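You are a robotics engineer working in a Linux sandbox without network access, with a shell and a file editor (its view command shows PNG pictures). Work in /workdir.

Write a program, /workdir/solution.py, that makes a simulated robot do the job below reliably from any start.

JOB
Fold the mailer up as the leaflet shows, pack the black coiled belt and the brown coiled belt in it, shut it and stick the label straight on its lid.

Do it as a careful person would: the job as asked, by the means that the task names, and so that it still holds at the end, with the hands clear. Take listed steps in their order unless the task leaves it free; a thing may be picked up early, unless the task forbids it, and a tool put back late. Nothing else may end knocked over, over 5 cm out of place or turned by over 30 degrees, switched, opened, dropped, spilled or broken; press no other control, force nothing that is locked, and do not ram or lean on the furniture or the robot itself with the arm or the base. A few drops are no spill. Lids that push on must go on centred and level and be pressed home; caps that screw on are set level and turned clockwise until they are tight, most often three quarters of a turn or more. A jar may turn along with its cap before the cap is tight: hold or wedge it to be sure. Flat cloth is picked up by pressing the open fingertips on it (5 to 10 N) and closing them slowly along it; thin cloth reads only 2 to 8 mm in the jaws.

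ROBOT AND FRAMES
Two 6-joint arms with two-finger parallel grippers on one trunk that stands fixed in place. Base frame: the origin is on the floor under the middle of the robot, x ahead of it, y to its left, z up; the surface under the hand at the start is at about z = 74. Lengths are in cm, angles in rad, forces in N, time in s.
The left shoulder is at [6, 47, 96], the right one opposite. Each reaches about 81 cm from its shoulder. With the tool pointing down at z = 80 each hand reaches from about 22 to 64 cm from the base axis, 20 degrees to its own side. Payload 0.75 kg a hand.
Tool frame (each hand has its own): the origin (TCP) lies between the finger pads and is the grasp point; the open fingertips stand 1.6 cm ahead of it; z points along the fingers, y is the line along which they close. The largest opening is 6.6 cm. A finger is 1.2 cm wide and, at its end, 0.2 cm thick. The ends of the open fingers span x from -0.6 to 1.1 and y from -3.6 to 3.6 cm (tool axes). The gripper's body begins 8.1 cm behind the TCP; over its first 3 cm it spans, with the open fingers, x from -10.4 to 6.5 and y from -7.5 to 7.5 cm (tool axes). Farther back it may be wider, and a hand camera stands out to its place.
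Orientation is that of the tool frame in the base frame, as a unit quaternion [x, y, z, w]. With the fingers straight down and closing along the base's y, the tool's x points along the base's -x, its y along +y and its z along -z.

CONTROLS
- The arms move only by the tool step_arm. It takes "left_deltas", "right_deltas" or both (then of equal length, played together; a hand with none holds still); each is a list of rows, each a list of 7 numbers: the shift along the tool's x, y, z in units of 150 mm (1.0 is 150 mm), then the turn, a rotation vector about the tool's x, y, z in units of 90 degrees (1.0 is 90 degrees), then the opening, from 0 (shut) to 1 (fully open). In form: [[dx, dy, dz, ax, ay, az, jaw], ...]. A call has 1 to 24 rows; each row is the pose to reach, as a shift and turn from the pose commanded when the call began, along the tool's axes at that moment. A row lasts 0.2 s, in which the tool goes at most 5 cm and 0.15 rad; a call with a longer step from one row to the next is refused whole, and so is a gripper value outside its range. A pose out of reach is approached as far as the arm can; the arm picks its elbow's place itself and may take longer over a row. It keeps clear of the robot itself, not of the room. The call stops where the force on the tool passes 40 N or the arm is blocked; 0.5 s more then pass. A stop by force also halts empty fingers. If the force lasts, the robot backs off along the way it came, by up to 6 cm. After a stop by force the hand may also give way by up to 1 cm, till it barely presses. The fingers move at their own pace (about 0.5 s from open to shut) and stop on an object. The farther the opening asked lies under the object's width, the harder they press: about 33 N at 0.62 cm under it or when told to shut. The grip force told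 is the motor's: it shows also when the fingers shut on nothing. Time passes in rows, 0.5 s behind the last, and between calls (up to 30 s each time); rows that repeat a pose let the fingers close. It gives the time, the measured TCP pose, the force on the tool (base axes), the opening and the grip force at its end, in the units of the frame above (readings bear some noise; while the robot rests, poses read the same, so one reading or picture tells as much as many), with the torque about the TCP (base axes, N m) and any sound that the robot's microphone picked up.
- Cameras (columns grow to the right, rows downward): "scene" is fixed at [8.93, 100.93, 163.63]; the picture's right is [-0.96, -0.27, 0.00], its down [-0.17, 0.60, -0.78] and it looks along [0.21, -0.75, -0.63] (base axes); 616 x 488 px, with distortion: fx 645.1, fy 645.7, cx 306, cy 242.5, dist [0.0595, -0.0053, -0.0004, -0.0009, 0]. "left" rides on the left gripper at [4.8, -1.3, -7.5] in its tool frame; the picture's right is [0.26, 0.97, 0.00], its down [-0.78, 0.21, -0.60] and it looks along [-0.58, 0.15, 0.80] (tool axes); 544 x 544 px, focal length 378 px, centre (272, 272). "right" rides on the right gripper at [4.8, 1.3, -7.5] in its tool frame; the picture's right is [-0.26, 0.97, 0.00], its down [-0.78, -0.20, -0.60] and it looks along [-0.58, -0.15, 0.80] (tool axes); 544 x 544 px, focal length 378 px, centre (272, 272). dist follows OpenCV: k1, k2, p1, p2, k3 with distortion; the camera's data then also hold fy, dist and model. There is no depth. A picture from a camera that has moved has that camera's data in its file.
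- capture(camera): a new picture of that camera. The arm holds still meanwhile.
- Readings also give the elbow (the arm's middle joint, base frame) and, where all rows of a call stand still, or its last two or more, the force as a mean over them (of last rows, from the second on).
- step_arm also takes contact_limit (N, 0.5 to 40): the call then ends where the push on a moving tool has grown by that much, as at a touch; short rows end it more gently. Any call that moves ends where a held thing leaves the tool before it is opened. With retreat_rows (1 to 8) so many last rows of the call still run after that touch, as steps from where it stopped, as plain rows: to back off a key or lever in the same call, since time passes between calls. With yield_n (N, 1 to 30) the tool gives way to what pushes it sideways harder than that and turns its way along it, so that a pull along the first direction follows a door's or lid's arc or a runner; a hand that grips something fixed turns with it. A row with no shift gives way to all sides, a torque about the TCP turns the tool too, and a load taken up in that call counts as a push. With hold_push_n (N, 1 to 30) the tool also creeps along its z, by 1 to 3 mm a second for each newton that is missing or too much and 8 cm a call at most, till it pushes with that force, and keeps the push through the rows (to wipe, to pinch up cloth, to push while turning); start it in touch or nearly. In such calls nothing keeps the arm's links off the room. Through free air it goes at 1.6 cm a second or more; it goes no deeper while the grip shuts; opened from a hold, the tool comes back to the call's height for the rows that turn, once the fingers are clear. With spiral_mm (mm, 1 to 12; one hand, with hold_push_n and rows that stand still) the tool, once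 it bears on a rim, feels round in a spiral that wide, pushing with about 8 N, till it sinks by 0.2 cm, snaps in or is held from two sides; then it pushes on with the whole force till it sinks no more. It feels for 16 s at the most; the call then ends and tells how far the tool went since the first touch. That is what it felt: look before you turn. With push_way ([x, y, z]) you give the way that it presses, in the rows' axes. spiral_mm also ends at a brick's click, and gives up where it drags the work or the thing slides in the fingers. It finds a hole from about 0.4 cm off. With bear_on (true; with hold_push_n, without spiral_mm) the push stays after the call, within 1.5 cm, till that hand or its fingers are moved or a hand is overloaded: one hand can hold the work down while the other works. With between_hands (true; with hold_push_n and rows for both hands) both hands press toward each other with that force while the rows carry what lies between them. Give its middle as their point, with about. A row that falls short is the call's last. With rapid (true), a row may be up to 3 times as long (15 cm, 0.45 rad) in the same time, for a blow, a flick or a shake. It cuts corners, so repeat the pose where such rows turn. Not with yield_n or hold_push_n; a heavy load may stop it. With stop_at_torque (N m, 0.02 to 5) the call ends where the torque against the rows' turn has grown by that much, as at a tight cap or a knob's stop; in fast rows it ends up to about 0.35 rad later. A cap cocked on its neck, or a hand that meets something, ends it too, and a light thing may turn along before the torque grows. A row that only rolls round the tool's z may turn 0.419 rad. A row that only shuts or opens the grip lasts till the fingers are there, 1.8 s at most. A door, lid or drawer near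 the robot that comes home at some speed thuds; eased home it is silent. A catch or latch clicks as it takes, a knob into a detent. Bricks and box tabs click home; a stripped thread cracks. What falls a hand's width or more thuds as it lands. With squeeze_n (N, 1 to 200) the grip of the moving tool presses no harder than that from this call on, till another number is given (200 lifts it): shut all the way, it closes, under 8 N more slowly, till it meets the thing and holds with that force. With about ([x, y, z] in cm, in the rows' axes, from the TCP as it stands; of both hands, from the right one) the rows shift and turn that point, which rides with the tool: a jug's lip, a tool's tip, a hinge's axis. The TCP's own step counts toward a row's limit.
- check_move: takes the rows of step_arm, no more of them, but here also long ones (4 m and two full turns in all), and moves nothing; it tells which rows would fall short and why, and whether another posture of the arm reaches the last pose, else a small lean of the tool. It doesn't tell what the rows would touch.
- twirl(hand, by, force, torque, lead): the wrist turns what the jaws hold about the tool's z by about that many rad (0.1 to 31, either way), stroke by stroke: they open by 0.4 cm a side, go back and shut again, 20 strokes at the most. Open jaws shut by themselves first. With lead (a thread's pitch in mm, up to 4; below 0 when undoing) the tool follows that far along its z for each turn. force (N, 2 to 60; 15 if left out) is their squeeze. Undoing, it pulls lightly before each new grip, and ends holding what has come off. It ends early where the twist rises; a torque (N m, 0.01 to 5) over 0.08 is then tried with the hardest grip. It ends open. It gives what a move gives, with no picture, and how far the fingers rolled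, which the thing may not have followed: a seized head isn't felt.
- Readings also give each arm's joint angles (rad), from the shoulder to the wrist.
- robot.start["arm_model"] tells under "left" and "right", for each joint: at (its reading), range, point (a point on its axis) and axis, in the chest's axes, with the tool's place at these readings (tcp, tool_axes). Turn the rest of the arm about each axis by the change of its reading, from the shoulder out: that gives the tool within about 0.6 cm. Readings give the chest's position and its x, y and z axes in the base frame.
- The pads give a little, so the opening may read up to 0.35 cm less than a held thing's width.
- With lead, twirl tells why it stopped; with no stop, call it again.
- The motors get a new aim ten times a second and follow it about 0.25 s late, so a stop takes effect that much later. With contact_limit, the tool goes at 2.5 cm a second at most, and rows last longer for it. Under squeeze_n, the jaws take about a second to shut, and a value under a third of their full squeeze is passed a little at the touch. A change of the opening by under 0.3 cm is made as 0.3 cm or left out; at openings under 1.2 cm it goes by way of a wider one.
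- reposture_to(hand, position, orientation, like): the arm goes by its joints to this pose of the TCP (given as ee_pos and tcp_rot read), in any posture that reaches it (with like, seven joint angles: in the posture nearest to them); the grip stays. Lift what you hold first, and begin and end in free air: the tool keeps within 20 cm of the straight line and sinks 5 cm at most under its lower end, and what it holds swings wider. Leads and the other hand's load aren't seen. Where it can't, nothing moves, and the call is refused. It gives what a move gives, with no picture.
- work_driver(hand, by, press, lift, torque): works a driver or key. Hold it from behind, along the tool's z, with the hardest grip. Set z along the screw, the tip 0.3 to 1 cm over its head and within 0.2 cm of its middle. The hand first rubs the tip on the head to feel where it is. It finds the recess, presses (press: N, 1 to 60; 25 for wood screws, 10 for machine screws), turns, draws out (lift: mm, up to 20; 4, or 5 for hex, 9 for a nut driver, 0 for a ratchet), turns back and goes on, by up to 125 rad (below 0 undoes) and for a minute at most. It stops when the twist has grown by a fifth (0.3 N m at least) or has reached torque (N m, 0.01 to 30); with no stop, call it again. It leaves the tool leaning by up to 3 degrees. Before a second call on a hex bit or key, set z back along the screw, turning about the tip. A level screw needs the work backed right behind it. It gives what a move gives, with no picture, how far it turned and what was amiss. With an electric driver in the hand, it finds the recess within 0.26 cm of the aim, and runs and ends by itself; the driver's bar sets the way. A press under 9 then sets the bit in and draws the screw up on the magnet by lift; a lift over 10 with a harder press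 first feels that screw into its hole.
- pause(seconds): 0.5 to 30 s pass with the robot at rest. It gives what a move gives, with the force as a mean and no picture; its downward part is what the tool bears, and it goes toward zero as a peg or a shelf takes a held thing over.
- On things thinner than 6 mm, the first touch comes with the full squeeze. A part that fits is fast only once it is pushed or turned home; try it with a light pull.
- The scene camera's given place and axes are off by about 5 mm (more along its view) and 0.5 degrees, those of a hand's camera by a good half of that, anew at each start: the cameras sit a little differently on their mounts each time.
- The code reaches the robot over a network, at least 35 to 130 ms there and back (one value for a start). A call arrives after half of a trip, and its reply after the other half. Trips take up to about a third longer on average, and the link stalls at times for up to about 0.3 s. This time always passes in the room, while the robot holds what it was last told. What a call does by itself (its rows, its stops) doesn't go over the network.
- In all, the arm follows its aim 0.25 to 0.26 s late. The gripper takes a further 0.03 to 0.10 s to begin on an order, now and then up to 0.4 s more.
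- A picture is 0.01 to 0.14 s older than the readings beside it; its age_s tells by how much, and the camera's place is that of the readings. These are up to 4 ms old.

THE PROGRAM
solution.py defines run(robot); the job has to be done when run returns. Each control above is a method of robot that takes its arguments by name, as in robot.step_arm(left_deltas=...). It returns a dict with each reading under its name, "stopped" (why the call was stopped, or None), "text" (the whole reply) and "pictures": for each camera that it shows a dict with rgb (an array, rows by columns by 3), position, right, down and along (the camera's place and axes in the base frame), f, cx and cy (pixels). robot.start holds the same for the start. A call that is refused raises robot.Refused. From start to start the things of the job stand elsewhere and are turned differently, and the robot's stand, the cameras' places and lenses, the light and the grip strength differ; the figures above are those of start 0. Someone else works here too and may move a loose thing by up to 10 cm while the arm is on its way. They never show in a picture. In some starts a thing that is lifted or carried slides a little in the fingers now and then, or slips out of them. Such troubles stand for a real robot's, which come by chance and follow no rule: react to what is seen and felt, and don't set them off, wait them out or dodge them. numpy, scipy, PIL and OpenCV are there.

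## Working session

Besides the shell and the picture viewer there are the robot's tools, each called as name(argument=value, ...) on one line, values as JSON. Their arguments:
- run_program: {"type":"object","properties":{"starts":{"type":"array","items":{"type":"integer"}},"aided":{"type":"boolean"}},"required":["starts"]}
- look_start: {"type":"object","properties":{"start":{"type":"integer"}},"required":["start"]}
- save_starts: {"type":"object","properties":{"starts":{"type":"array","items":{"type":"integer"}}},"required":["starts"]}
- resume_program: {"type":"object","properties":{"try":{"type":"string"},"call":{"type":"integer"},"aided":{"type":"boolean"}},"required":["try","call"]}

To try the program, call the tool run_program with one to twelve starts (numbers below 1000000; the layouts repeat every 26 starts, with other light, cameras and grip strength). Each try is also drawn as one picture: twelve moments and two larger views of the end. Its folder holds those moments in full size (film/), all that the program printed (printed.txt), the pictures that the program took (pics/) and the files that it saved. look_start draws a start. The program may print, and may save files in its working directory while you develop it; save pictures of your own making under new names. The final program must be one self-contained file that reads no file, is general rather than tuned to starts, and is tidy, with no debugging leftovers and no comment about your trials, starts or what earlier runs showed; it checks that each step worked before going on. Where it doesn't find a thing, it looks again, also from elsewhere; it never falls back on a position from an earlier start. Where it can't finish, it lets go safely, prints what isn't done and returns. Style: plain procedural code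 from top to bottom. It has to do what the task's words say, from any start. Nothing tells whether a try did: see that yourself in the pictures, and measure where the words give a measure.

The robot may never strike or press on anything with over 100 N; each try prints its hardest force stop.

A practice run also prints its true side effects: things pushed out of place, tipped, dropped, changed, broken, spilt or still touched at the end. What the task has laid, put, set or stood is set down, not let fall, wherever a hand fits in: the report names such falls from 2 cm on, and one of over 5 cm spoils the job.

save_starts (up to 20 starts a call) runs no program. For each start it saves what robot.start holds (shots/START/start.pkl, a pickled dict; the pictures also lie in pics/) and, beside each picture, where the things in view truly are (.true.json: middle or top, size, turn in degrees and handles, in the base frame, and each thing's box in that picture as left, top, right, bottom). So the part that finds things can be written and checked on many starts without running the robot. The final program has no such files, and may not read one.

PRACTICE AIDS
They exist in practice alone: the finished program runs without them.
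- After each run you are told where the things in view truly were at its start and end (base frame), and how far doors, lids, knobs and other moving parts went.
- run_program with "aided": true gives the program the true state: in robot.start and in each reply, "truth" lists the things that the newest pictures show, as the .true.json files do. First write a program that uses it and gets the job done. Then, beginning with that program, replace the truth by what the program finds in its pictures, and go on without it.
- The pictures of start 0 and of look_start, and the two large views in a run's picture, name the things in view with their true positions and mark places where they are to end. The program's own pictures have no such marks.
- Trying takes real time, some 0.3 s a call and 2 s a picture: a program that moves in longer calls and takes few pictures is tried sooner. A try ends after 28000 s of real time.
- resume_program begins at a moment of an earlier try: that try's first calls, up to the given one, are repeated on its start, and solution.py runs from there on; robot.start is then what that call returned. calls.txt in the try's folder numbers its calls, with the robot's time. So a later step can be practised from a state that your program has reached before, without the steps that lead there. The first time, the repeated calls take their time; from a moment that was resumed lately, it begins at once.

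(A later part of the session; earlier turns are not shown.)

```bash
cd /workdir; cat src/e_track.py src/f_hold.py
```

```text
# ---------------------------------------------------------------- following the mailer
# A state is a row of numbers: the mailer's place, its creases' angles, and a small shift of each picture.

TRUNK_EDGE = np.array([17.8, 0, 87.5])
CREASES = list(PANELS)[1:]
ANGLES = slice(3, 3 + len(CREASES))
CORNERS = [np.array([(x, y, CARD / 2) for x, y in panel[3]]) for panel in PANELS.values()]
MIDDLES = np.array([corners.mean(0) for corners in CORNERS])
LIMITS = {'front': (0, 120), 'back': (0, 120), 'lid': (-25, 93), 'tuck': (-10, 125), 'ear': (-55, 125),
          'wing': (-15, 130), 'outer': (0, 93), 'top': (0, 100), 'inner': (0, 110)}
SIDE_SHAPES = np.array([(0, top, inner) for top in (0, 15, 30, 45) for inner in (0, 12, 25)] + [(90, 90, 90)]
                       + [(outer, top, inner) for outer in range(15, 70, 9) for top in range(15, 61, 15)
                          for inner in (12, 35, 60)])
LID_SHAPES = np.array([(lid, tuck) for lid in range(0, 91, 6) for tuck in (0, 25, 50, 68, 88)])


def limits(name):
    """The angles that a crease can have; a locked side holds its ears and the long walls, a low lid its wings."""
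    first, last = name.split()[0], name.split()[-1]
    if last == 'wing' and S['fold']['lid'] > 60:
        return 88, 100
    if first in S['locked'] and last != 'wing':
        return 89.5, 90
    return (84, 93) if S['locked'] and name in ('front', 'back') else LIMITS[last]


def blank_chart():
    """For each square mm of the flat blank, the number of the panel that it belongs to."""
    chart = np.full((600, 600), -1, np.int32)
    for k, corners in enumerate(CORNERS):
        cv2.fillPoly(chart, [np.int32(10 * corners[:, 1::-1] + 300.5)], k)
    return chart


def charted(points):
    cells = np.clip(10 * points[..., :2] + 300.5, 0, 599).astype(np.int32)
    return CHART[cells[..., 0], cells[..., 1]]


def panel_edges():
    """Points along all panels' edges: the point, its outward normal, its panel, and the panel across a crease."""
    found = []
    for k, (corners, (parent, crease, way, _)) in enumerate(zip(CORNERS, PANELS.values())):
        clockwise = cv2.contourArea(np.float32(corners[:, :2]), True) < 0
        for point, out in zip(*along_outline(corners[::1 if clockwise else -1, :2], 0.7, 0.6)):
            beyond = charted(point + 0.15 * out)
            if parent and abs(point @ way - crease) < 0.01:
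                found.append((point - CARD / 2 * Z, out, k, list(PANELS).index(parent)))
            elif beyond < 0 or PANELS[list(PANELS)[beyond]][0] != list(PANELS)[k]:
                found.append((point - CARD / 2 * Z, out, k, k))
    return [np.array(column) for column in zip(*found)]


CHART = blank_chart()
EDGE, EDGE_OUT, EDGE_PANEL, EDGE_ACROSS = panel_edges()


def panel_frames(states):
    """For each state, every panel's turn and shift from the flat blank to the base frame."""
    frames = {'floor': (Rotation.from_rotvec(states[:, 2:3] * Z).as_matrix(),
                        np.c_[states[:, :2], np.full(len(states), TABLE)])}
    for name, angles in zip(CREASES, states[:, ANGLES].T):
        parent, crease, way, _ = PANELS[name]
        (R, t), hinge = frames[parent], crease * way + CARD / 2 * Z
        turned = R @ Rotation.from_rotvec(np.radians(angles)[:, None] * [way[1], -way[0], 0]).as_matrix()
        frames[name] = turned, t + (R - turned) @ hinge
    return [np.stack(part, 1) for part in zip(*frames.values())]


def robot_mask(view):
    """Where a hand's picture may show the robot's own fingers, its other hand or its trunk."""
    mask = cv2.fillPoly(np.zeros(view['grey'].shape, np.uint8), FINGER_SHADES, 1)[:, ::SIDE[view['name']]].copy()
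    other = hand_points(view['other hand'])
    for u, v in np.int32(project(view, other[(other - view['place']) @ view['axes'][:, 2] > 4])):
        cv2.circle(mask, (int(u), int(v)), 14, 1, -1)
    rays = np.dstack([(np.indices(mask.shape).T - view['centre']) / view['f'], np.ones(mask.shape)]) @ view['axes'].T
    ahead, _, up = TRUNK_EDGE - view['place']
    return mask | (rays @ [-up, 0, ahead] < 0) * (up < 0)


def read_card(view):
    """Add to a picture where it shows card (1) or background (-1), and how sharp its edges are in each direction."""
    grey, white = view['grey'], np.percentile(view['grey'], 90)
    share = view['warm'] / (grey + 0.06 * white)
    card = np.clip((share - 0.13) / 0.12, 0, 1)
    bare = (1 - card) * np.clip(grey / white * 8 - 1.8, 0, 1) * (1 - robot_mask(view))
    unknown = cv2.morphologyEx(np.uint8(card + bare < 0.5), cv2.MORPH_OPEN, np.ones((7, 7)))
    known = 1 - cv2.dilate(unknown, np.ones((9, 9)))
    slopes = [np.array(np.gradient(image))[::-1] for image in (np.log(grey + 0.1 * white), 1.5 * np.minimum(share, 0.4))]
    tensor = sum(np.dstack([gx * gx, 2 * gx * gy, gy * gy]) for gx, gy in slopes)
    strength = tensor[..., 0] + tensor[..., 2]
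    tensor *= (known * cv2.dilate(card, np.ones((5, 5))) / (strength + SOFT ** 2))[..., None]
    view['card'] = cv2.resize(np.float32(card - bare), None, fx=0.25, fy=0.25, interpolation=cv2.INTER_AREA)
    view['edges'] = {blur: cv2.GaussianBlur(np.float32(np.dstack([tensor * np.hypot(1, blur / 2), known])), (0, 0), blur)
                     for blur in (5, 2.5, 1)}


SOFT, BASE, AREA = 0.035, 0.33, 0.04


def outline_score(view, frames, shifts):
    """How much card, less background, the panels cover in a picture."""
    R, t = frames
    polygons = [np.int32(np.clip(4 * (project(view, corners @ R[:, k].transpose(0, 2, 1) + t[:, k, None])
                                      + shifts[:, None] - 1.5), -1e4, 1e4)) for k, corners in enumerate(CORNERS)]
    scores = []
    for state in zip(*polygons):
        mask = np.zeros(view['card'].shape, np.float32)
        for polygon in state:
            cv2.fillConvexPoly(mask, polygon, 1, shift=4)
        scores.append(np.vdot(mask, view['card']))
    return np.array(scores)


def edge_weights(view, frames):
    """How much the lower and the upper border of each edge point should show in a picture."""
    R, t = frames
    points = np.einsum('knij,nj->kni', R[:, EDGE_PANEL], EDGE) + t[:, EDGE_PANEL]
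    eyes = np.einsum('kpji,kpj->kpi', R, view['place'] - t)
    hidden = False
    for k in range(len(PANELS)):
        eye = eyes[:, k, None].astype(np.float32)
        rays = (points - view['place']).astype(np.float32) @ R[:, k].astype(np.float32)
        reach = (CARD / 2 - eye[..., 2]) / (rays[..., 2] + 1e-6)
        hidden |= ((reach > 0) & (reach < 0.999) & (EDGE_PANEL != k) & (EDGE_ACROSS != k)
                   & (charted(eye + reach[..., None] * rays) == k))
    above = eyes[..., 2] > CARD / 2
    end_on = ((eyes[:, EDGE_PANEL] - EDGE) * EDGE_OUT).sum(2) > 0
    faces = np.stack([~above[:, EDGE_PANEL] | end_on, above[:, EDGE_PANEL] | end_on], 1)
    bent_by = 1 - (R[..., 2][:, EDGE_PANEL] * R[..., 2][:, EDGE_ACROSS]).sum(2)
    shows = np.where(EDGE_PANEL == EDGE_ACROSS, 1, np.minimum(2 * bent_by, 1) * ~(above[:, EDGE_PANEL] & above[:, EDGE_ACROSS]))
    return faces * (shows * ~hidden / faces.sum(1))[:, None]


def edge_pixels(view, frames, shifts):
    """The pixels of the edge points' two borders, and the edges' normals in the picture."""
    R, t = frames[0][:, EDGE_PANEL], frames[1][:, EDGE_PANEL]
    points = np.einsum('knij,nj->kni', R, EDGE) + t
    pixels = np.stack([project(view, points + side * CARD / 2 * R[..., 2]) for side in (-1, 1)], 1)
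    along = project(view, points + 0.1 * np.einsum('knij,nj->kni', R, np.cross(EDGE_OUT, Z))) - pixels.mean(1)
    return pixels + shifts[:, None, None], along[..., ::-1] * [1, -1] / (np.linalg.norm(along, axis=2, keepdims=True) + 1e-6)


def edge_score(view, frames, shifts, weights, blur):
    """How many of the edges that should show in a picture do so, less those that do not."""
    pixels, n = edge_pixels(view, frames, shifts)
    found = cv2.remap(view['edges'][blur], np.float32(pixels.reshape(len(pixels), -1, 2)), None, cv2.INTER_LINEAR)
    found, (nx, ny) = found.reshape(len(pixels), 2, -1, 4), np.moveaxis(n, 2, 0)[:, :, None]
    across = found[..., 0] * nx * nx + found[..., 1] * nx * ny + found[..., 2] * ny * ny
    return (weights * (np.tanh(across) - BASE * found[..., 3])).sum((1, 2))


def fit_mailer(views, expected):
    """The state that best explains some pictures and is not needlessly far from the expected one."""
    scale = np.r_[0.3, 0.3, 0.02, [4] * len(CREASES), [3] * 2 * len(views)]
    low, high = (np.r_[[-np.inf * s] * 3, [limits(name)[k] for name in CREASES], [-12 * s] * 2 * len(views)]
                 for k, s in enumerate((1, -1)))

    def shifts(states):
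        return states[:, ANGLES.stop:].reshape(len(states), -1, 2).transpose(1, 0, 2)

    def surprise(states):
        off = ((states - expected) / scale) ** 2
        return 0.1 * np.log1p(off[:, :3].sum(1)) + 0.8 * np.log1p(off[:, ANGLES] / 2).sum(1) + off[:, ANGLES.stop:].sum(1)

    def score(states, blur=None):
        frames = panel_frames(states)
        heights = np.einsum('kpj,pj->kp', frames[0][:, :, 2], MIDDLES) + frames[1][..., 2]
        total = -surprise(states) - 100 * lack(heights, TABLE).sum(1)
        for view, shift in zip(views, shifts(states)):
            total += AREA * outline_score(view, frames, shift)
            if blur:
                total += edge_score(view, frames, shift, edge_weights(view, frames), blur)
        return total

    def scan(state, columns, values, blur=None):
        states = np.tile(state, (len(values) + 1, 1))
        states[1:, columns] = values
        states = np.unique(np.clip(states, low, high), axis=0)
        return states[score(states, blur).argmax()]

    def polish(state, blur):
        weights = [edge_weights(view, panel_frames(state[None])) for view in views]
        nudges = 0.06 * blur * np.vstack([np.zeros(len(state)), np.eye(len(state)), -np.eye(len(state))])

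        def loss(x):
            states = (x + nudges) * scale
            frames = panel_frames(states)
            losses = surprise(states) - sum(edge_score(view, frames, shift, weight, blur)
                                            for view, shift, weight in zip(views, shifts(states), weights))
            return losses[0], (losses[1:len(x) + 1] - losses[len(x) + 1:]) / (0.12 * blur)
        bounds = np.clip(state / scale + np.array([[-blur], [blur]]), low / scale, high / scale).T
        return scale * minimize(loss, state / scale, jac=True, bounds=bounds, options=dict(maxfun=14)).x

    state = np.clip(expected, low, high)
    for n, size in ((6, 2.0), (3, 0.7), (2, 0.25)):
        grid = np.mgrid[-n:n + 1, -n:n + 1, -3:4].reshape(3, -1).T * [1, 1, 0.06] * size
        state = scan(state, [0, 1, 2], state[:3] + grid)
    state = polish(polish(state, 5), 2.5)
    for _ in range(3):
        before = state
        for name, shapes in (('lid', LID_SHAPES), ('left outer', SIDE_SHAPES), ('right outer', SIDE_SHAPES)):
            state = scan(state, 3 + CREASES.index(name) + np.arange(shapes.shape[1]), shapes, 5)
        for k in range(ANGLES.start, ANGLES.stop):
            state = scan(state, [k], np.arange(low[k], high[k], 4)[:, None], 2.5)
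        state = polish(state, 2.5)
        if abs(state - before)[ANGLES].max() < 5:
            break
    return polish(state, 1)


def agreement(views, state):
    """How well the edges that should show in some pictures do so: 0 is no better than chance."""
    frames, found, wanted = panel_frames(state[None]), 0, 20
    for view, shift in zip(views, state[ANGLES.stop:].reshape(-1, 1, 2)):
        weights = edge_weights(view, frames)
        found += edge_score(view, frames, shift, weights, 1)[0]
        wanted += (weights * sample(view['edges'][1][..., 3], edge_pixels(view, frames, shift)[0])).sum()
    return found / wanted


def track(views):
    """Bring the mailer's place and its creases' angles up to date, if some pictures show it well."""
    for view in views:
        read_card(view)
    state = fit_mailer(views, np.r_[S['box'], [S['fold'][name] for name in CREASES], np.zeros(2 * len(views))])
    S['agreement'] = agreement(views, state)
    if S['agreement'] > 0.1:
        S['box'], S['fold'] = state[:3], {**S['fold'], **dict(zip(CREASES, state[ANGLES]))}
        return True


def observe(h):
    """Look at the mailer with a free hand, and again if it is not where it was.  Returns the pictures."""
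    seen = True
    for _ in range(0 if 'rehearsal' in S else 4):
        was, middle, distance = S['box'], to_base([1, 3 * SIDE[h], 4]), 31 if seen else 44
        views = [watch(h, middle, box_axes() @ mirror(h) @ way, distance)
                 for way in ([-0.42, 0.2, 0.88], [-0.12, 0.74, 0.66])]
        seen = track(views)
        if seen and np.linalg.norm((S['box'] - was) * [1, 1, 12]) < 5:
            return views
    if 'rehearsal' not in S:
        raise Trouble('the mailer is not seen clearly')


# ---------------------------------------------------------------- holding the mailer

def raised(pose, by):
    return pose._replace(p=pose.p + by * Z, push=np.zeros(3))


def drawn_back(pose, by):
    return pose._replace(p=pose.p - by * pose.R[:, 2], push=np.zeros(3))


def touch_down(h, point, R, jaw, finger=0):
    """Set a fingertip on the surface at a point; returns the height at which it reads there."""
    level = np.array(point, float) + (0.48 * abs(R[2, 0]) + 0.28 * abs(R[2, 1])) * Z
    travel(h, at(h, level + 3 * Z, R, jaw, finger))
    move(**{h: at(h, level + 1.2 * Z, R, jaw, finger)})
    lag = tip(h, finger)[2] - level[2] - 1.2
    for depth in (0.3, 0.6, 0.9):
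        move(step=0.4, **{h: at(h, level - (depth + lag) * Z, R, jaw, finger)})
        if tip(h, finger)[2] > level[2] - depth + 0.12 or 'rehearsal' in S:
            break
    note('touch', lag, depth, tip(h, finger)[2] - level[2]) if depth > 0.3 else 0
    return tip(h, finger)[2]


def hold(h, point, R, force, jaw=0.0):
    """Press the mailer on the table with the fingertips."""
    if not S[h]['holds']:
        level = touch_down(h, point, R, jaw)
        move(**{h: at(h, [*point[:2], level], R, jaw, push=-force * Z)})
        S[h]['holds'] = 'press'


def lift_off(h, height=3.0):
    goal, S[h]['holds'] = S[h]['goal'], None
    move(**{h: [raised(goal, 0), raised(goal, 1), raised(goal, height)]})


def pinch(h, pose, jaw, run):
    """Come along the fingers to a pose, with them so far open, and shut them."""
    travel(h, drawn_back(pose._replace(jaw=jaw), run))
    move(step=1.2, rest=2, **{h: [pose._replace(jaw=jaw), pose]})
    S[h]['holds'] = 'pinch'


def let_go(h, jaw, run=5):
    goal, S[h]['holds'] = drawn_back(S[h]['goal'], 0), None
    move(**{h: [goal, goal._replace(jaw=jaw), goal._replace(jaw=jaw), drawn_back(goal._replace(jaw=jaw), run)]})


def grip_side_wall(h):
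    """Hold the mailer by a finished side wall."""
    if S[h]['holds'] != 'pinch':
        pinch(h, at(h, [-1.3, 8.48, 4.5], leaning(-44, 0)), 0.5, 6)
        move(**{h: S[h]['goal']._replace(push=-20 * Z)})


def release(h):
    if S[h]['holds'] == 'pinch':
        let_go(h, 0.5, 6)
    elif S[h]['holds'] == 'belt':
        put_back_belt(h)
    elif S[h]['holds'] == 'press':
        lift_off(h)


# ---------------------------------------------------------------- shifting the mailer

def sliding_push(h, a, b):
    """The push of a fingertip that slides the mailer from a to b; an arm that draws in needs more of it."""
    way = (b - a) / max(1, np.linalg.norm(b - a))
    return (0.3 * way - Z) * (17 - 4 * way @ unit((a - shoulder(h)) * [1, 1, 0]))


def carry(place):
    """Take the mailer along with the hands that hold it."""
    boxes, ways = np.linspace(S['box'], place, 7), {}
    for h in HANDS:
        if S[h]['holds']:
            goal = S[h]['goal']
            points = carried(goal.p[None], boxes)[:, 0]
            push = sliding_push(h, points[0], points[-1]) * (S[h]['holds'] == 'press')
            ways[h] = [Pose(p, rot(2, box[2] - boxes[0, 2]) @ goal.R, goal.jaw, push) for p, box in zip(points, boxes)]
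            if S[h]['holds'] == 'pinch':
                ways[h].append(ways[h][-1]._replace(push=goal.push))
    S['box'] = place
    move(step=0.9, **ways)


def drag(place):
    """Slide and turn the mailer with a fingertip of each hand pressed on its flat parts, if there is room for them."""
    for h in HANDS:
        release(h)
        park(h)
    path, card = np.linspace(S['box'], place, 7), mailer_points()
    walls = cKDTree(card[card[:, 2] > TABLE + 1])

    def cost(h, point, R):
        pose = at(h, point, R)
        points = hand_points(pose)[::2]
        return (strain_at(h, [pose, raised(pose, 4)], path).max() + cramp(hand_gap(carried(points, path)).min(), 2)
                + cramp(walls.query(points, distance_upper_bound=2)[0].min(), 2) + 0.3 * (R[2, 2] + 1) + 1 / point[1]
                + cramp((SIDE[h] * to_box(points)[:, 1]).min(), 1.5) + cramp(edge_gap(carried(pose.p[None], path)).min(), 3.5))
    grips = {h: min(((h, [x, y, CARD], leaning(ahead, aside, closing))
                     for x in (-3, 0, 3) for y in (6.5, 12, 18)[:3 if angle(h, 'outer') + angle(h, 'inner') < 10 else 1]
                     for ahead in (-25, -8, 10) for aside in (0, 15, 30) for closing in range(-135, 181, 45)),
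                    key=lambda grip: cost(*grip)) for h in HANDS}
    note('drag', *[(grip[1][:2], round(cost(*grip), 1)) for grip in grips.values()])
    if max(cost(*grip) for grip in grips.values()) > 8:
        return False
    for grip in grips.values():
        hold(*grip, 15)
    carry(place)
    for _ in range(3):
        lags = {h: (S[h]['goal'].p - true_pose(h)[0]) * [1, 1, 0] for h in HANDS}
        if max(map(np.linalg.norm, lags.values())) > 0.45:
            move(rest=1, **{h: S[h]['goal']._replace(push=S[h]['goal'].push + 2 * lags[h].clip(-1, 1)) for h in HANDS})
    note('lags', *[to_box(S[h]['goal'].p) - to_box(true_pose(h)[0]) for h in HANDS], *[S[h]['goal'].push for h in HANDS])
    for h in HANDS:
        lift_off(h, 4)
    park('right')
    return True


def make_room(*steps, rounds=3):
    """Shift the mailer, if need be, to where some steps can be done."""
    if 'rehearsal' in S and not S['rehearsal']['sliding']:
        return
    for _ in range(rounds):
        place = best_place(steps, [(fold_the_rest if S['locked'] else fold_first_corner,)])[1]
        if place is S['box']:
            return
        holder = next((h for h in HANDS if S[h]['holds'] == 'pinch'), None)
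        if 'rehearsal' in S:
            for S['box'] in np.linspace(S['box'], place, 7):
                S['rehearsal']['card'].append(mailer_points())
            return
        if holder:
            park(OTHER[holder])
            carry(place)
        elif not drag(place):
            return
        observe(OTHER[holder or 'right'])


def take_over(h):
    """Let this hand alone hold the mailer, by its side wall."""
    if S[h]['holds'] != 'pinch':
        make_room((release, OTHER[h]), (grip_side_wall, h))
        release(OTHER[h])
        grip_side_wall(h)
        observe(OTHER[h])


# ---------------------------------------------------------------- bending panels

def own(h, name):
    """A panel's full name; of a pair, the one on this hand's side is meant."""
    return name if name in PANELS else h + ' ' + name


def angle(h, name):
    return S['fold'][own(h, name)]


def bent(h, fold):
    return {**S['fold'], **{own(h, name): a for name, a in fold.items()}}


def expect(h, fold):
    S['fold'] = bent(h, fold)


def spot(h, name, point, fold):
    """Where a point of the flat blank is at these crease angles, in the terms of `at`."""
    return mirror(h) @ folded(own(h, name), mirror(h) @ point, bent(h, fold))


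def axes(h, name, fold):
    """How a panel is turned at these crease angles, in the terms of `at`."""
    return mirror(h) @ panel_pose(own(h, name), bent(h, fold))[0] @ mirror(h)


def bend(h, folds, pose_for, step=1.5):
    """Move the hand as `pose_for` says while the creases go through these angles."""
    way, last = [], {name: angle(h, name) for fold in folds for name in fold}
    for fold in folds:
        stages = [{name: a + u * (fold.get(name, a) - a) for name, a in last.items()} for u in np.arange(1, 7) / 6]
        way, last = way + [pose_for(stage) for stage in stages], stages[-1]
    expect(h, last)
    move(step=step, **{h: way})


def pinched(h, name, point, R):
    """For `bend`: the shut hand keeps its place and its axes on a panel."""
    return lambda fold: at(h, spot(h, name, point, fold), axes(h, name, fold) @ R)


def pitched(out, pitch, finger, side=0):
    """Tool axes that close along `out` and lean that way, with the given finger as the outer one."""
    along = out * sin(pitch) + Z * cos(pitch)
    return frame(-along * cos(side) - np.cross(Z, out) * sin(side), finger * (out * cos(pitch) - Z * sin(pitch)))


def pry(h, foot, out, reach, finger, top, force):
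    """Bend a flat panel up to an angle with a fingertip that presses on its edge, so that it stays a little raised.

    `foot` lies under the crease, and the edge lies `reach` from it along `out`.  The finger pushes towards the
    other hand, which braces itself against it, so that the mailer neither turns nor slides.
    """
    foot, R = np.array([*foot, 0.0]), pitched(out, 9, finger)
    foot = foot + touch_down(h, foot + (reach + 0.8) * out, R, 0.7, finger) * Z
    other = S[OTHER[h]]['goal']
    held, across = mirror(h) @ to_box(other.p + other.R @ tip_in_tool(0, 0)) - foot, np.cross(Z, out)
    skew = held @ across / (reach - held @ out) * across

    def radial(a):
        return cos(a) * out + sin(a) * Z

    def on_arc(a, r, push=(0, 0, 0)):
        return at(h, foot + r * radial(a), R, 0.7, finger, push)

    def radius():
        d = tip(h, finger) - foot
        return np.hypot(d[2], d @ out)
    braced = other._replace(push=other.push + max(5, force - 9) * box_axes() @ mirror(h) @ (out - skew))
    move(step=0.3, **{h: [on_arc(0, reach - 0.1, f * (skew - out) - 10 * Z) for f in (force / 2, force)],
                      OTHER[h]: [other, braced]})
    edge = radius()
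    for a in np.linspace(0, top, int(top / 11) + 1)[1:]:
        push = 3 * radial(a + 90) + force * np.interp(a, [38, 80], [1, 0.45]) * (cos(a) * skew - radial(a))
        move(step=0.25, rest=2, **{h: on_arc(a, edge - 0.1, push)})
        if radius() < reach - 0.8:
            break
    note('pry', edge - reach, a, radius() - edge)
    move(step=1, **{h: [on_arc(a, edge + 0.3), on_arc(a, edge + 1.3), on_arc(35, reach + 2.5)], OTHER[h]: other})


def scoop(h, foot, out, reach, finger, pitch, depth, side=0):
    """Run the outer finger under a lifted edge and raise the panel till it lies on the pad."""
    foot, R = np.array([*foot, 0.0]), pitched(out, pitch, finger, side)
    level = touch_down(h, foot + (reach + 0.8) * out, R, 1.0, finger)
    along = sin(pitch) * out + cos(pitch) * Z
    way = [at(h, foot + (reach - 0.3) * out + level * Z, R, 1.0, finger, -3 * Z)]
    for a in np.linspace(0, 90 - pitch, 7)[1:]:
        edge = foot + reach * (cos(a) * out + sin(a) * Z) + CARD / 2 * Z
        under = min(depth, (edge[2] - level) / cos(pitch))
        way.append(at(h, edge - under * along - 0.4 * (1 - a / (90 - pitch)) * out, R, 1.0, finger))
    move(step=0.6, **{h: way})


def do(h, holding, step, done, *later):
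    """Unless it is done already: make room for a step, do it while the other hand holds, and see that it has worked."""
    S['effort'] = min(S['tries'].get((step.__name__, h), 0), 3)
    if done():
        return
    make_room((holding, OTHER[h]), (step, h), *((step, h) for step in later))
    holding(OTHER[h])
    S['tries'][step.__name__, h] = S['effort'] + 1
    step(h)
    observe(h)
    if not done():
        raise Trouble(step.__name__.replace('_', ' ') + ' did not work')
```

```bash
cd /workdir; cat src/g_fold.py src/h_pack.py
```

```text
# ---------------------------------------------------------------- the long walls

def ear_grip(h, x, slant):
    return pinched(h, 'back ear', [x, 10.05, CARD / 2], frame([-sin(slant), -cos(slant), 0], -Z))


def hold_back_wall(h):
    hold(h, [7.6, 3, CARD], leaning(0, 30, 0), 28)


def pick_up_back_wall(h):
    """Get the flat back ear between the fingers and lift the wall by it."""
    if angle(h, 'back ear') < 8:
        pry(h, [7.6, 8.48], Y, 4.57, 1, 45, 12 + 2 * S['effort'])
    scoop(h, [7.4, 8.48], Y, 4.57, 1, 35, 3.0, side=-35)
    expect(h, {'back ear': 55})
    move(step=1.2, rest=2, **{h: ear_grip(h, 7.4, 35)({})})
    S[h]['holds'] = 'pinch'
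    release(OTHER[h])
    park(OTHER[h])
    bend(h, [{'back': 45, 'back ear': 32}, {'back': 75, 'back ear': 18}], ear_grip(h, 7.4, 35))


def crease_back_wall(h):
    """Bend the wall so far that it stays half up, which leaves room for a hand over the floor."""
    bend(h, [{'back': 104, 'back ear': 13}], ear_grip(h, 7.4, 35))
    wait(10)
    bend(h, [{'back': 64, 'back ear': 25}], ear_grip(h, 7.4, 35))
    let_go(h, 0.6)
    expect(h, {'back': 54, 'back ear': 32})


def raise_back_wall():
    h = 'left'
    if 'rehearsal' not in S or S['rehearsal']['sliding']:
        h = min(HANDS, key=lambda h: best_place([(hold_back_wall, OTHER[h]), (pick_up_back_wall, h)])[0] - 0.5 * SIDE[h])
    make_room((hold_back_wall, OTHER[h]), (pick_up_back_wall, h))
    hold_back_wall(OTHER[h])
    pick_up_back_wall(h)
    make_room((crease_back_wall, h), rounds=1)
    crease_back_wall(h)
    observe(h)


def hold_for_front_wall(h):
    hold(h, [3.5, 7, CARD], leaning(0, 38, 40), 28)


def pry_front_wall(h):
    pry(h, [-5.15, -2.6], -X, 5.85, -1, 66, 18 + S['effort'])
    expect(h, {'front': 25})


def overfold_front_wall(h):
    """Push the wall far past upright, so that it springs back to upright."""
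    R, rest = pitched(-X, 20, -1, -8), angle(h, 'front')

    def pushing(fold, force=1):
        a = fold['front']
        point = spot(h, 'front', [-5.15 - np.interp(a, [8, 30, 60], [5.6, 5.0, 4.5]), -2.2, -0.1], fold)
        return at(h, point, R, 0.5, -1, force * a / 25 * axes(h, 'front', fold)[:, 2])
    if rest < 40:
        level = touch_down(h, [-11.9, -2.2, 0], R, 0.5, -1)
        move(step=0.4, **{h: at(h, [-10.8, -2.2, level], R, 0.5, -1, -3 * Z)})
    else:
        travel(h, drawn_back(pushing({'front': rest - 20}), 3))
    expect(h, {'front': 8 if rest < 40 else rest - 20})
    bend(h, [{'front': a} for a in (30, 60, 90, 150 + 2 * S['effort']) if a > rest - 20], pushing, step=0.8)
    wait(10)
    bend(h, [{'front': 100}, {'front': 74}], lambda fold: pushing(fold, 0))
    expect(h, {'front': 86})
    lift_off(h, 4)


def stand_front_wall(h):
    do(h, hold_for_front_wall, pry_front_wall, lambda: angle(h, 'front') > 7)
    do(h, hold_for_front_wall, overfold_front_wall, lambda: angle(h, 'front') > 78)
    release(OTHER[h])


def overfold_back_wall(h):
    grip = ear_grip(h, 8.4, 30)
    pinch(h, grip({}), 0.45, 5.5)
    halfway = {'back': 120, 'back ear': -45}
    bend(h, [{'back': 90, 'back ear': -12}, halfway, {'back': 154 + 3 * S['effort'], 'back ear': -68}], grip)
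    wait(10)
    bend(h, [halfway, {'back': 88, 'back ear': -15}], grip)
    let_go(h, 0.3)
    expect(h, {'back': 82, 'back ear': -8})


def hold_side_flap(h):
    hold(h, [0, 17, CARD], leaning(-8, 25, 90), 24)


def stand_back_wall(h):
    do(h, hold_side_flap, overfold_back_wall, lambda: angle(h, 'back') > 75)
    release(OTHER[h])


# ---------------------------------------------------------------- the side walls

def fold_ear(h, wall):
    name, out = wall + ' ear', 1 if wall == 'back' else -1

    def pushing(fold):
        a = fold[name]
        point = [out * np.interp(a, [30, 120], [6.3, 7.0]), np.interp(a, [0, 90], [12.1, 11.8]), -0.6]
        R = leaning(np.interp(a, [60, 120], [-4, -17 * out]), 48, 35)
        return at(h, spot(h, name, point, fold) + np.clip(a / 150, 0, 0.5) * Z, R)
    start = {name: angle(h, name) - 18}
    behind = pushing(start)._replace(p=pushing(start).p + out * box_axes()[:, 0])
    travel(h, drawn_back(behind, 5))
    move(**{h: behind})
    expect(h, start)
    bend(h, [{name: 60}, {name: 160 + 3 * S['effort']}], pushing, step=1)
    wait(8)
    bend(h, [{name: 72}], pushing)
    expect(h, {name: 88})
    let_go(h, 0.0)


def fold_ears(h):
    for wall in ('back', 'front'):
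        if angle(h, wall + ' ear') < 76:
            fold_ear(h, wall)


def right_front_wall(h):
    def pushing(fold):
        return at(h, spot(h, 'front', [-8.6, 3, -0.5], fold), leaning(-20, 10, 90))
    start = {'front': angle(h, 'front') - 14}
    travel(h, drawn_back(pushing(start), 5))
    move(**{h: pushing(start)})
    expect(h, start)
    bend(h, [{'front': 99}], pushing, step=0.6)
    wait(3 + 8 * S['effort'])
    bend(h, [{'front': 70}], pushing)
    expect(h, {'front': 86})
    let_go(h, 0.0, 8)


def right_back_wall(h):
    def pushing(fold, aside=0):
        return at(h, spot(h, 'wing', [17.3, 10.8 + aside, -0.5], fold), leaning(0, 48, 105))
    start = {'back': angle(h, 'back') - 9}
    travel(h, pushing(start, 5))
    move(**{h: pushing(start)})
    expect(h, start)
    bend(h, [{'back': 94, 'lid': 10}], pushing, step=0.8)
    wait(10 + 6 * S['effort'])
    bend(h, [{'back': 76, 'lid': 0}], pushing)
    move(**{h: pushing({}, 6)})
    expect(h, {'back': 84})


def lift_side_wall(h):
    """Pry the flat side flap up by its end and lift it so that its creases stay bent."""
    def lifting(fold):
        d = np.interp(fold['outer'] + fold['top'], [40, 100], [3.4, 1.4])
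        return at(h, spot(h, 'inner', [-2.2, 15.4 + d, -0.1], fold), pitched(Y, 40, 1, fold['outer'] / 7), 1.0, 1,
                  np.interp(fold['top'], [10, 30], [0, 5]) * axes(h, 'inner', fold)[:, 2])
    if spot(h, 'inner', [0, 20.8, 0], {})[2] < 1.5:
        pry(h, [-2.2, 15.4], Y, 5.4, 1, 50, 15 + S['effort'])
    scoop(h, [-2.2, 15.4], Y, 5.4, 1, 40, 2.0)
    expect(h, {'outer': 0, 'top': 0, 'inner': 50})
    bend(h, [{'outer': 40, 'top': 8, 'inner': 20}, {'outer': 90, 'top': 15, 'inner': 22}, {'top': 45, 'inner': 28},
             {'top': 88, 'inner': 30}], lifting, step=1)
    wait(5)
    bend(h, [{'outer': 85, 'top': 50, 'inner': 15}, {'outer': 35, 'top': 40, 'inner': 10}], lifting)
    let_go(h, 1.0, 7)
    expect(h, {'outer': 48, 'top': 55, 'inner': 15})


def roll_side_wall(h):
    """Roll the flap over the ears with one finger, and close the other on the outer wall once it is below its top.

    A flap that is curled already gives that finger no hold, so the outer one shoves it upright first.
    """
    R = leaning(-8, 0, -90)

    def rolling(fold, beyond=GAP):
        facing = fold['outer'] + fold['top'] + fold['inner']
        point = spot(h, 'inner', [-1, 15.4 + np.interp(facing, [140, 203, 230], [2.6, 3.2, 3.9]), -0.1], fold)
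        return at(h, point, R, min(1, (8.8 + beyond - point[1]) / GAP), 1, np.interp(facing, [170, 200], [0, -3]) * Z)

    def shoving(y):
        return at(h, [-1, y, 3.6], leaning(-18, 42, -90), 0.97, -1)
    first = {'outer': angle(h, 'outer') - 12, 'top': angle(h, 'top'), 'inner': angle(h, 'inner')}
    over = {'outer': 91, 'top': 88, 'inner': 24}
    if first['top'] + first['inner'] > 92:
        travel(h, drawn_back(shoving(13), 5))
        move(step=0.6, rest=1, **{h: [shoving(13), shoving(9.1), rolling(over, 0.4)]})
        expect(h, over)
    else:
        travel(h, rolling(first)._replace(p=rolling(first).p + 1.5 * SIDE[h] * box_axes()[:, 1]))
        expect(h, first)
        bend(h, [{'outer': 92, 'top': 65, 'inner': 22}, over], rolling, step=1)
        if tip(h, 1)[2] > 5.4:
            move(**{h: S[h]['goal']._replace(push=-7 * Z)})
        move(step=0.4, rest=1, **{h: [rolling(over, beyond) for beyond in (2.5, 1.8, 1.1, 0.4)]})
    note('closed', tip(h, 1))
    bend(h, [{'outer': 90, 'top': 86, 'inner': 76}], lambda fold: rolling(fold, 0.4), step=1)
    expect(h, {'top': 90, 'inner': 90})
    latch_side_wall(h, R)
    let_go(h, 0.4, 7)


def latch_side_wall(h, R):
    """Squeeze the double wall and draw it down till its tab clicks."""
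    def astride(z, jaw=0.0, push=0):
        return at(h, [-1, 8.48 - 0.85 * jaw, z], R, jaw, push=-push * Z)
    clicks = S['clicks']
    for level in (2.3, 1.8, 1.4):
        move(step=0.4, rest=2, **{h: [astride(level - 0.2, 0.33), astride(level + 0.2)]})
        note('squeezed', gap(h), tip(h))
        if gap(h) < 1.15 or 'rehearsal' in S:
            break
    for squeeze in (9, 18, 28, 32) if 0.6 < gap(h) < 1.15 and tip(h)[2] < 4 else ():
        move(rest=4, options=dict(squeeze_n=squeeze), **{h: astride(level + 0.2)})
        move(step=0.25, **{h: [astride(z, push=5 + 0.6 * squeeze) for z in (level, level - 0.6)]})
        note('drawn', gap(h), tip(h))
        move(options=dict(squeeze_n=200), **{h: [astride(level - 0.4, 0.2), astride(level + 0.2, 0.2)]})
        if S['clicks'] > clicks:
            return S['locked'].add(h)


def press_side_wall(h):
    R, clicks = leaning(-8, 0, -45), S['clicks']
    travel(h, at(h, [-1, 8.35, 9], R))
    move(step=0.5, **{h: [at(h, [-1, 8.35, 6.3], R), at(h, [-1, 8.35, 6.2], R, push=-(26 + 3 * S['effort']) * Z)]})
    lift_off(h)
    if S['clicks'] > clicks or S['effort'] > 1 or 'rehearsal' in S:
        S['locked'].add(h)


def side_stands(h):
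    return angle(h, 'outer') > 80 and angle(h, 'top') + angle(h, 'inner') > 165


def hold_for_side(h):
    if h in S['locked']:
        grip_side_wall(h)
    else:
        hold(h, [-0.8, 7, CARD], leaning(-10, 42, 103), 26)


def right_long_walls(h):
    """A side only locks over ears whose walls stand nearly upright."""
    for name, step in (('front', right_front_wall), ('back', right_back_wall)):
        do(h, hold_for_side, step, lambda: S['locked'] or angle(h, name) > 82.5 - S['effort'])


def build_side(h):
    if OTHER[h] in S['locked']:
        take_over(OTHER[h])
    if not side_stands(h):
        do(h, hold_for_side, fold_ears, lambda: min(angle(h, 'front ear'), angle(h, 'back ear')) > 75)
        right_long_walls(h)
        do(h, hold_for_side, lift_side_wall, lambda: angle(h, 'outer') > 35 and angle(h, 'top') > 33,
           roll_side_wall, press_side_wall)
        right_long_walls(h)
        do(h, hold_for_side, roll_side_wall, lambda: side_stands(h))
    do(h, hold_for_side, press_side_wall, lambda: h in S['locked'] and side_stands(h))


# ---------------------------------------------------------------- the lid's flaps

def fold_tuck_flap(h):
    """Bend the flap so that it rests short of square and will spring against the front wall."""
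    grip = pinched(h, 'tuck', [23.2, 4.9, CARD / 2], frame([-sin(20), -cos(20), 0], Z))
    pinch(h, grip({}), 0.6, 5.5)
    bend(h, [{'tuck': 60, 'lid': -8}, {'tuck': 120 + 5 * S['effort'], 'lid': -15}], grip)
    wait(5)
    bend(h, [{'tuck': 70, 'lid': -5}], grip)
    let_go(h, 0.4, 6)


def fold_wing(h):
    def pushing(fold):
        a = fold['wing']
        point = [15.6, np.interp(a, [40, 100], [11.8, 11.4]), np.interp(a, [0, 40, 130], [-0.6, 0, -0.5])]
        lid = angle(h, 'lid') + 6 * cos(a) * np.clip(a / 30, 0, 1)
        return at(h, spot(h, 'wing', point, {**fold, 'lid': lid}), leaning(np.interp(a, [30, 130], [5, -22]), 55, 35),
                  push=np.interp(a, [0, 30], [0, 3]) * axes(h, 'wing', fold)[:, 2])
    start = {'wing': angle(h, 'wing') - 20}
    travel(h, drawn_back(pushing(start), 4))
    move(**{h: pushing(start)})
    expect(h, start)
    bend(h, [{'wing': 60}, {'wing': 165 + 3 * S['effort']}], pushing, step=1)
    wait(8)
    bend(h, [{'wing': 70}], pushing)
    expect(h, {'wing': 96})
    let_go(h, 0.0)


def fold_lid_flaps(h):
    take_over(OTHER[h])
    do(h, grip_side_wall, fold_tuck_flap, lambda: angle(h, 'tuck') > 52)
    do(h, grip_side_wall, fold_wing, lambda: angle(h, 'wing') > 86)


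# ---------------------------------------------------------------- the belts

GRASP_HEIGHT, PACKING_LEAN, FETCHING_LEANS = 0.8, 25, (25, -30, -48)


def grasp_pose(place, grasp, jaw):
    """The fingers on either side of a belt on the table; a grasp is a heading and a lean of the wrist away from it."""
    heading, lean = grasp
    ahead = np.array([cos(heading), sin(heading), 0])
    R = frame(ahead * sin(lean) - Z * cos(lean), np.cross(ahead, Z))
    return Pose(np.array([*place, TABLE + GRASP_HEIGHT]) + 0.6 * sin(lean) * ahead - R @ tip_in_tool(jaw, 0), R, jaw)


def best_grasp(h, places, leans, buckle=None):
    """The cost of the best grasp that suits all these places and keeps off the buckle, and that grasp."""
    measure, choices = crowding(h), []
    for lean in leans:
        for heading in range(-180, 180, 10):
            poses = [raised(grasp_pose(place, (heading, lean), 1.0), z) for place in places for z in (2, 6, 12)]
            off_buckle = 0 if buckle is None else 15 * sin(heading - buckle) ** 4 + sin(heading - buckle) ** 2
            ease = lack(slack(h, *stacked(poses)).min(), 0.4)
            choices.append((measure(poses).sum() + off_buckle + 10 * ease + (lean != PACKING_LEAN), (heading, lean)))
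    return min(choices)


def measure_belt(view, place):
    """Where a belt lies exactly, if it is near a place, else None."""
    outward = np.array([[cos(a), sin(a), 0] for a in range(0, 360, 8)])
    far = outward[:, :2] @ (place - view['place'][:2]) > 0
    rim = BELT_RADIUS * outward + np.where(far, BELT_HEIGHT, 0.2)[:, None] * Z
    shift, shows = fit_outline([view], rim, -outward, [*place, TABLE], np.eye(3), (2, 2, 0, 0))
    return place + shift[:2] if shows > 0.55 else None


def find_buckle(view, place):
    """The way in which a belt's buckle, a straight bar beside the coil, points."""
    bar = np.stack([*np.meshgrid(np.arange(2.68, 3.2, 0.06), np.arange(-1.2, 1.3, 0.1)), np.full((25, 9), 1.6)], -1)

    def contrast(shape, heading):
        strips = sample(view['grey'], project(view, placed(shape, [*place, np.radians(heading)])))
        return abs(np.median(np.diff(np.log(strips + 15), axis=1), 0)).sum()
    arc = bar - bar[..., 1:2] ** 2 / (2 * BELT_RADIUS) * X
    return max(range(0, 360, 3), key=lambda heading: contrast(bar, heading) - 0.4 * contrast(arc, heading))


def sight_belt(h, colour):
    """Find a belt afresh from nearby, else from farther off, else anywhere.  Returns where its buckle points."""
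    was = S['belts'][colour]
    for distance in (28, 42, None):
        target = np.array([*was, TABLE + BELT_HEIGHT])
        views = [watch(h, target, np.array([-0.1, 0, 1]), distance)] if distance else overview(S['effort'])
        found = find_belts(views).get(colour)
        if found is not None:
            place = measure_belt(views[0], found) if distance == 28 else None
            S['belts'][colour] = found if place is None else place
            if place is None or np.linalg.norm(place - was) > 4:
                raise Trouble(f'the {colour} belt has moved')
            return find_buckle(views[0], place)
    raise Trouble(f'the {colour} belt is nowhere to be seen')


def holds_belt(h):
    return 4.5 < gap(h) < 6


def pick_up_belt(h, colour, leans, *later):
    """Take a belt across its round sides; the grasp, which is returned, also has to suit the later places."""
    buckle = sight_belt(h, colour)
    map_room(without=[colour])
    grasp = best_grasp(h, [S['belts'][colour], *later], leans, buckle)[1]
    if slack(h, *grasp_pose(S['belts'][colour], grasp, 1.0)[:2]) < -0.1:
        raise Trouble(f'the {colour} belt lies out of reach')
    travel(h, raised(drawn_back(grasp_pose(S['belts'][colour], grasp, 1.0), 5), 3))
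    place = measure_belt(look(h), S['belts'][colour])
    if place is None:
        raise Trouble(f'the {colour} belt has moved')
    move(step=1, **{h: [raised(grasp_pose(place, grasp, 1.0), z) for z in (3, 0)]})
    move(rest=3, **{h: grasp_pose(place, grasp, 0.65)})
    S[h].update(holds='belt', took=S[h]['goal'])
    if not holds_belt(h):
        raise Trouble(f'missed the {colour} belt')
    move(step=1, **{h: raised(S[h]['goal'], 3.5)})
    return grasp


def set_down_belt(h, pose):
    if not holds_belt(h):
        raise Trouble('a belt has slipped from the fingers')
    move(step=0.5, **{h: pose})
    move(rest=2, **{h: pose._replace(jaw=gap(h) / GAP + 0.14)})
    S[h]['holds'] = None


def put_back_belt(h):
    """Set a belt down where it was taken, if the hand still has it."""
    if holds_belt(h):
        travel(h, raised(S[h]['took'], 3.5))
        set_down_belt(h, S[h]['took'])
    S[h]['holds'] = None
    move(**{h: S[h]['goal']._replace(jaw=max(S[h]['goal'].jaw, 0.9))})


def hand_for(places, leans):
    """The hand that can best carry a belt between these places."""
    return min(HANDS, key=lambda h: best_grasp(h, places, leans)[0] + (h == 'right'))


def handy(colour):
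    """Whether a belt can be taken where it lies with the grasp that packing needs."""
    map_room(without=[colour])
    cost = min(best_grasp(h, [S['belts'][colour]], [PACKING_LEAN])[0] for h in HANDS)
    map_room()
    note('handy', cost)
    return cost < 6


def parking_place(colour, busy):
    """The nearest place for a belt that is well reached and well clear of the busy area and of everything else."""
    here, stay = S['belts'][colour], handy(colour)
    map_room(without=[colour])
    h, places = hand_for([here], FETCHING_LEANS), np.vstack([[*here, TABLE], MAP[::4, ::4].reshape(-1, 3)])
    costs = (lack(busy.query(places[:, :2])[0], 6.5) + lack(room_gap(places), 7.5) + lack(edge_gap(places), 8)
             + lack(48, abs(places[:, 1])) + 0.02 * np.linalg.norm(places[:, :2] - here, axis=1) + lack(places[:, 0], 28))
    costs += np.r_[0 if stay else np.inf, 4 + 100 * lack(slack(h, places[1:] + 3 * Z, DOWN), 0.3)]
    best = min(np.argsort(costs)[:12], key=lambda k: costs[k] + best_grasp(h, [here, places[k, :2]], FETCHING_LEANS)[0])
    map_room()
    return places[best, :2]


def move_belt(colour, place):
    map_room(without=[colour])
    h = hand_for([S['belts'][colour], place], FETCHING_LEANS)
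    end = grasp_pose(place, pick_up_belt(h, colour, FETCHING_LEANS, place), 0.65)
    travel(h, raised(end, 3.5))
    set_down_belt(h, end)
    S['belts'][colour] = place
    lift_off(h, 6)
    map_room()
    park(h)


def busy_area():
    """All that the mailer and the hands will sweep close to the table if the belts to be packed are out of the way."""
    map_room(without=TO_PACK)
    need = rehearse([(fold_first_corner,), (fold_the_rest,), (make_room_to_finish,), (shut_mailer, 'left')], sliding=True)
    points = np.vstack([mailer_points(), *need['card'], *(hand_points(pose) for h in HANDS for pose in need[h][::2])])
    map_room()
    return cKDTree(undersides([points[points[:, 2] < TABLE + BELT_HEIGHT + 1.2]])[:, :2])


def packing_pose(h, y):
    """A belt rests on the floor, so far to the left; the hand keeps in front of the wings."""
    y = y * SIDE[h]
    return at(h, [1.3, y, CARD + GRASP_HEIGHT + 0.3], leaning(-PACKING_LEAN - 1, -2.9 * y, -90), 0.65)


def lower_into_mailer(h, y):
    pose = packing_pose(h, y)
    travel(h, raised(drawn_back(pose, 6), 3))
    move(step=1, **{h: [drawn_back(pose, 6), drawn_back(pose, 1.5)]})


def belts_inside(view):
    """The belts that a picture shows in the open mailer, each with how far to the left it lies."""
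    ring = np.array([[r * cos(a), r * sin(a), CARD + BELT_HEIGHT] for a in range(0, 360, 15) for r in (1.2, 2.1)])
    places = np.mgrid[-2.5:2.6:0.5, -5.5:5.6:0.25, :1].reshape(3, -1).T
    rings = placed(places[:, None] + ring, S['box'])
    red, green, blue = np.log(sample_rgb(view, project(view, rings)) + 15).transpose(2, 0, 1)
    hues = {'black': red - blue < 0.18, 'brown': red - green > 0.08 + 0.66 * (green - blue)}
    shares = {colour: (hue * (steepness(view, rings) > 0)).mean(1) for colour, hue in hues.items()}
    note('shares', {colour: round(share.max(), 2) for colour, share in shares.items()})
    return {colour: places[share.argmax(), 1] for colour, share in shares.items() if share.max() > 0.6}


def look_inside(h):
    S['inside'] = belts_inside(observe(h)[0])
    note('inside', S['inside'])
    park(h)


def pack_belt(colour):
    if S['effort']:
        look_inside('left')
    if colour not in S['inside']:
        if not handy(colour):
            move_belt(colour, parking_place(colour, cKDTree(undersides([mailer_points()])[:, :2])))
        map_room(without=[colour])
        h = hand_for([S['belts'][colour]], [PACKING_LEAN])
        first = next(iter(S['inside'].values()), -3.1 * SIDE[h])
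        y = -np.copysign(np.clip(6.2 - abs(first), 3.1, 4.2), first)
        pick_up_belt(h, colour, [PACKING_LEAN])
        lower_into_mailer(h, y)
        set_down_belt(h, packing_pose(h, y))
        out = drawn_back(S[h]['goal'], 6)
        move(step=1, **{h: [out, raised(out, 2)]})
        look_inside(h)
```

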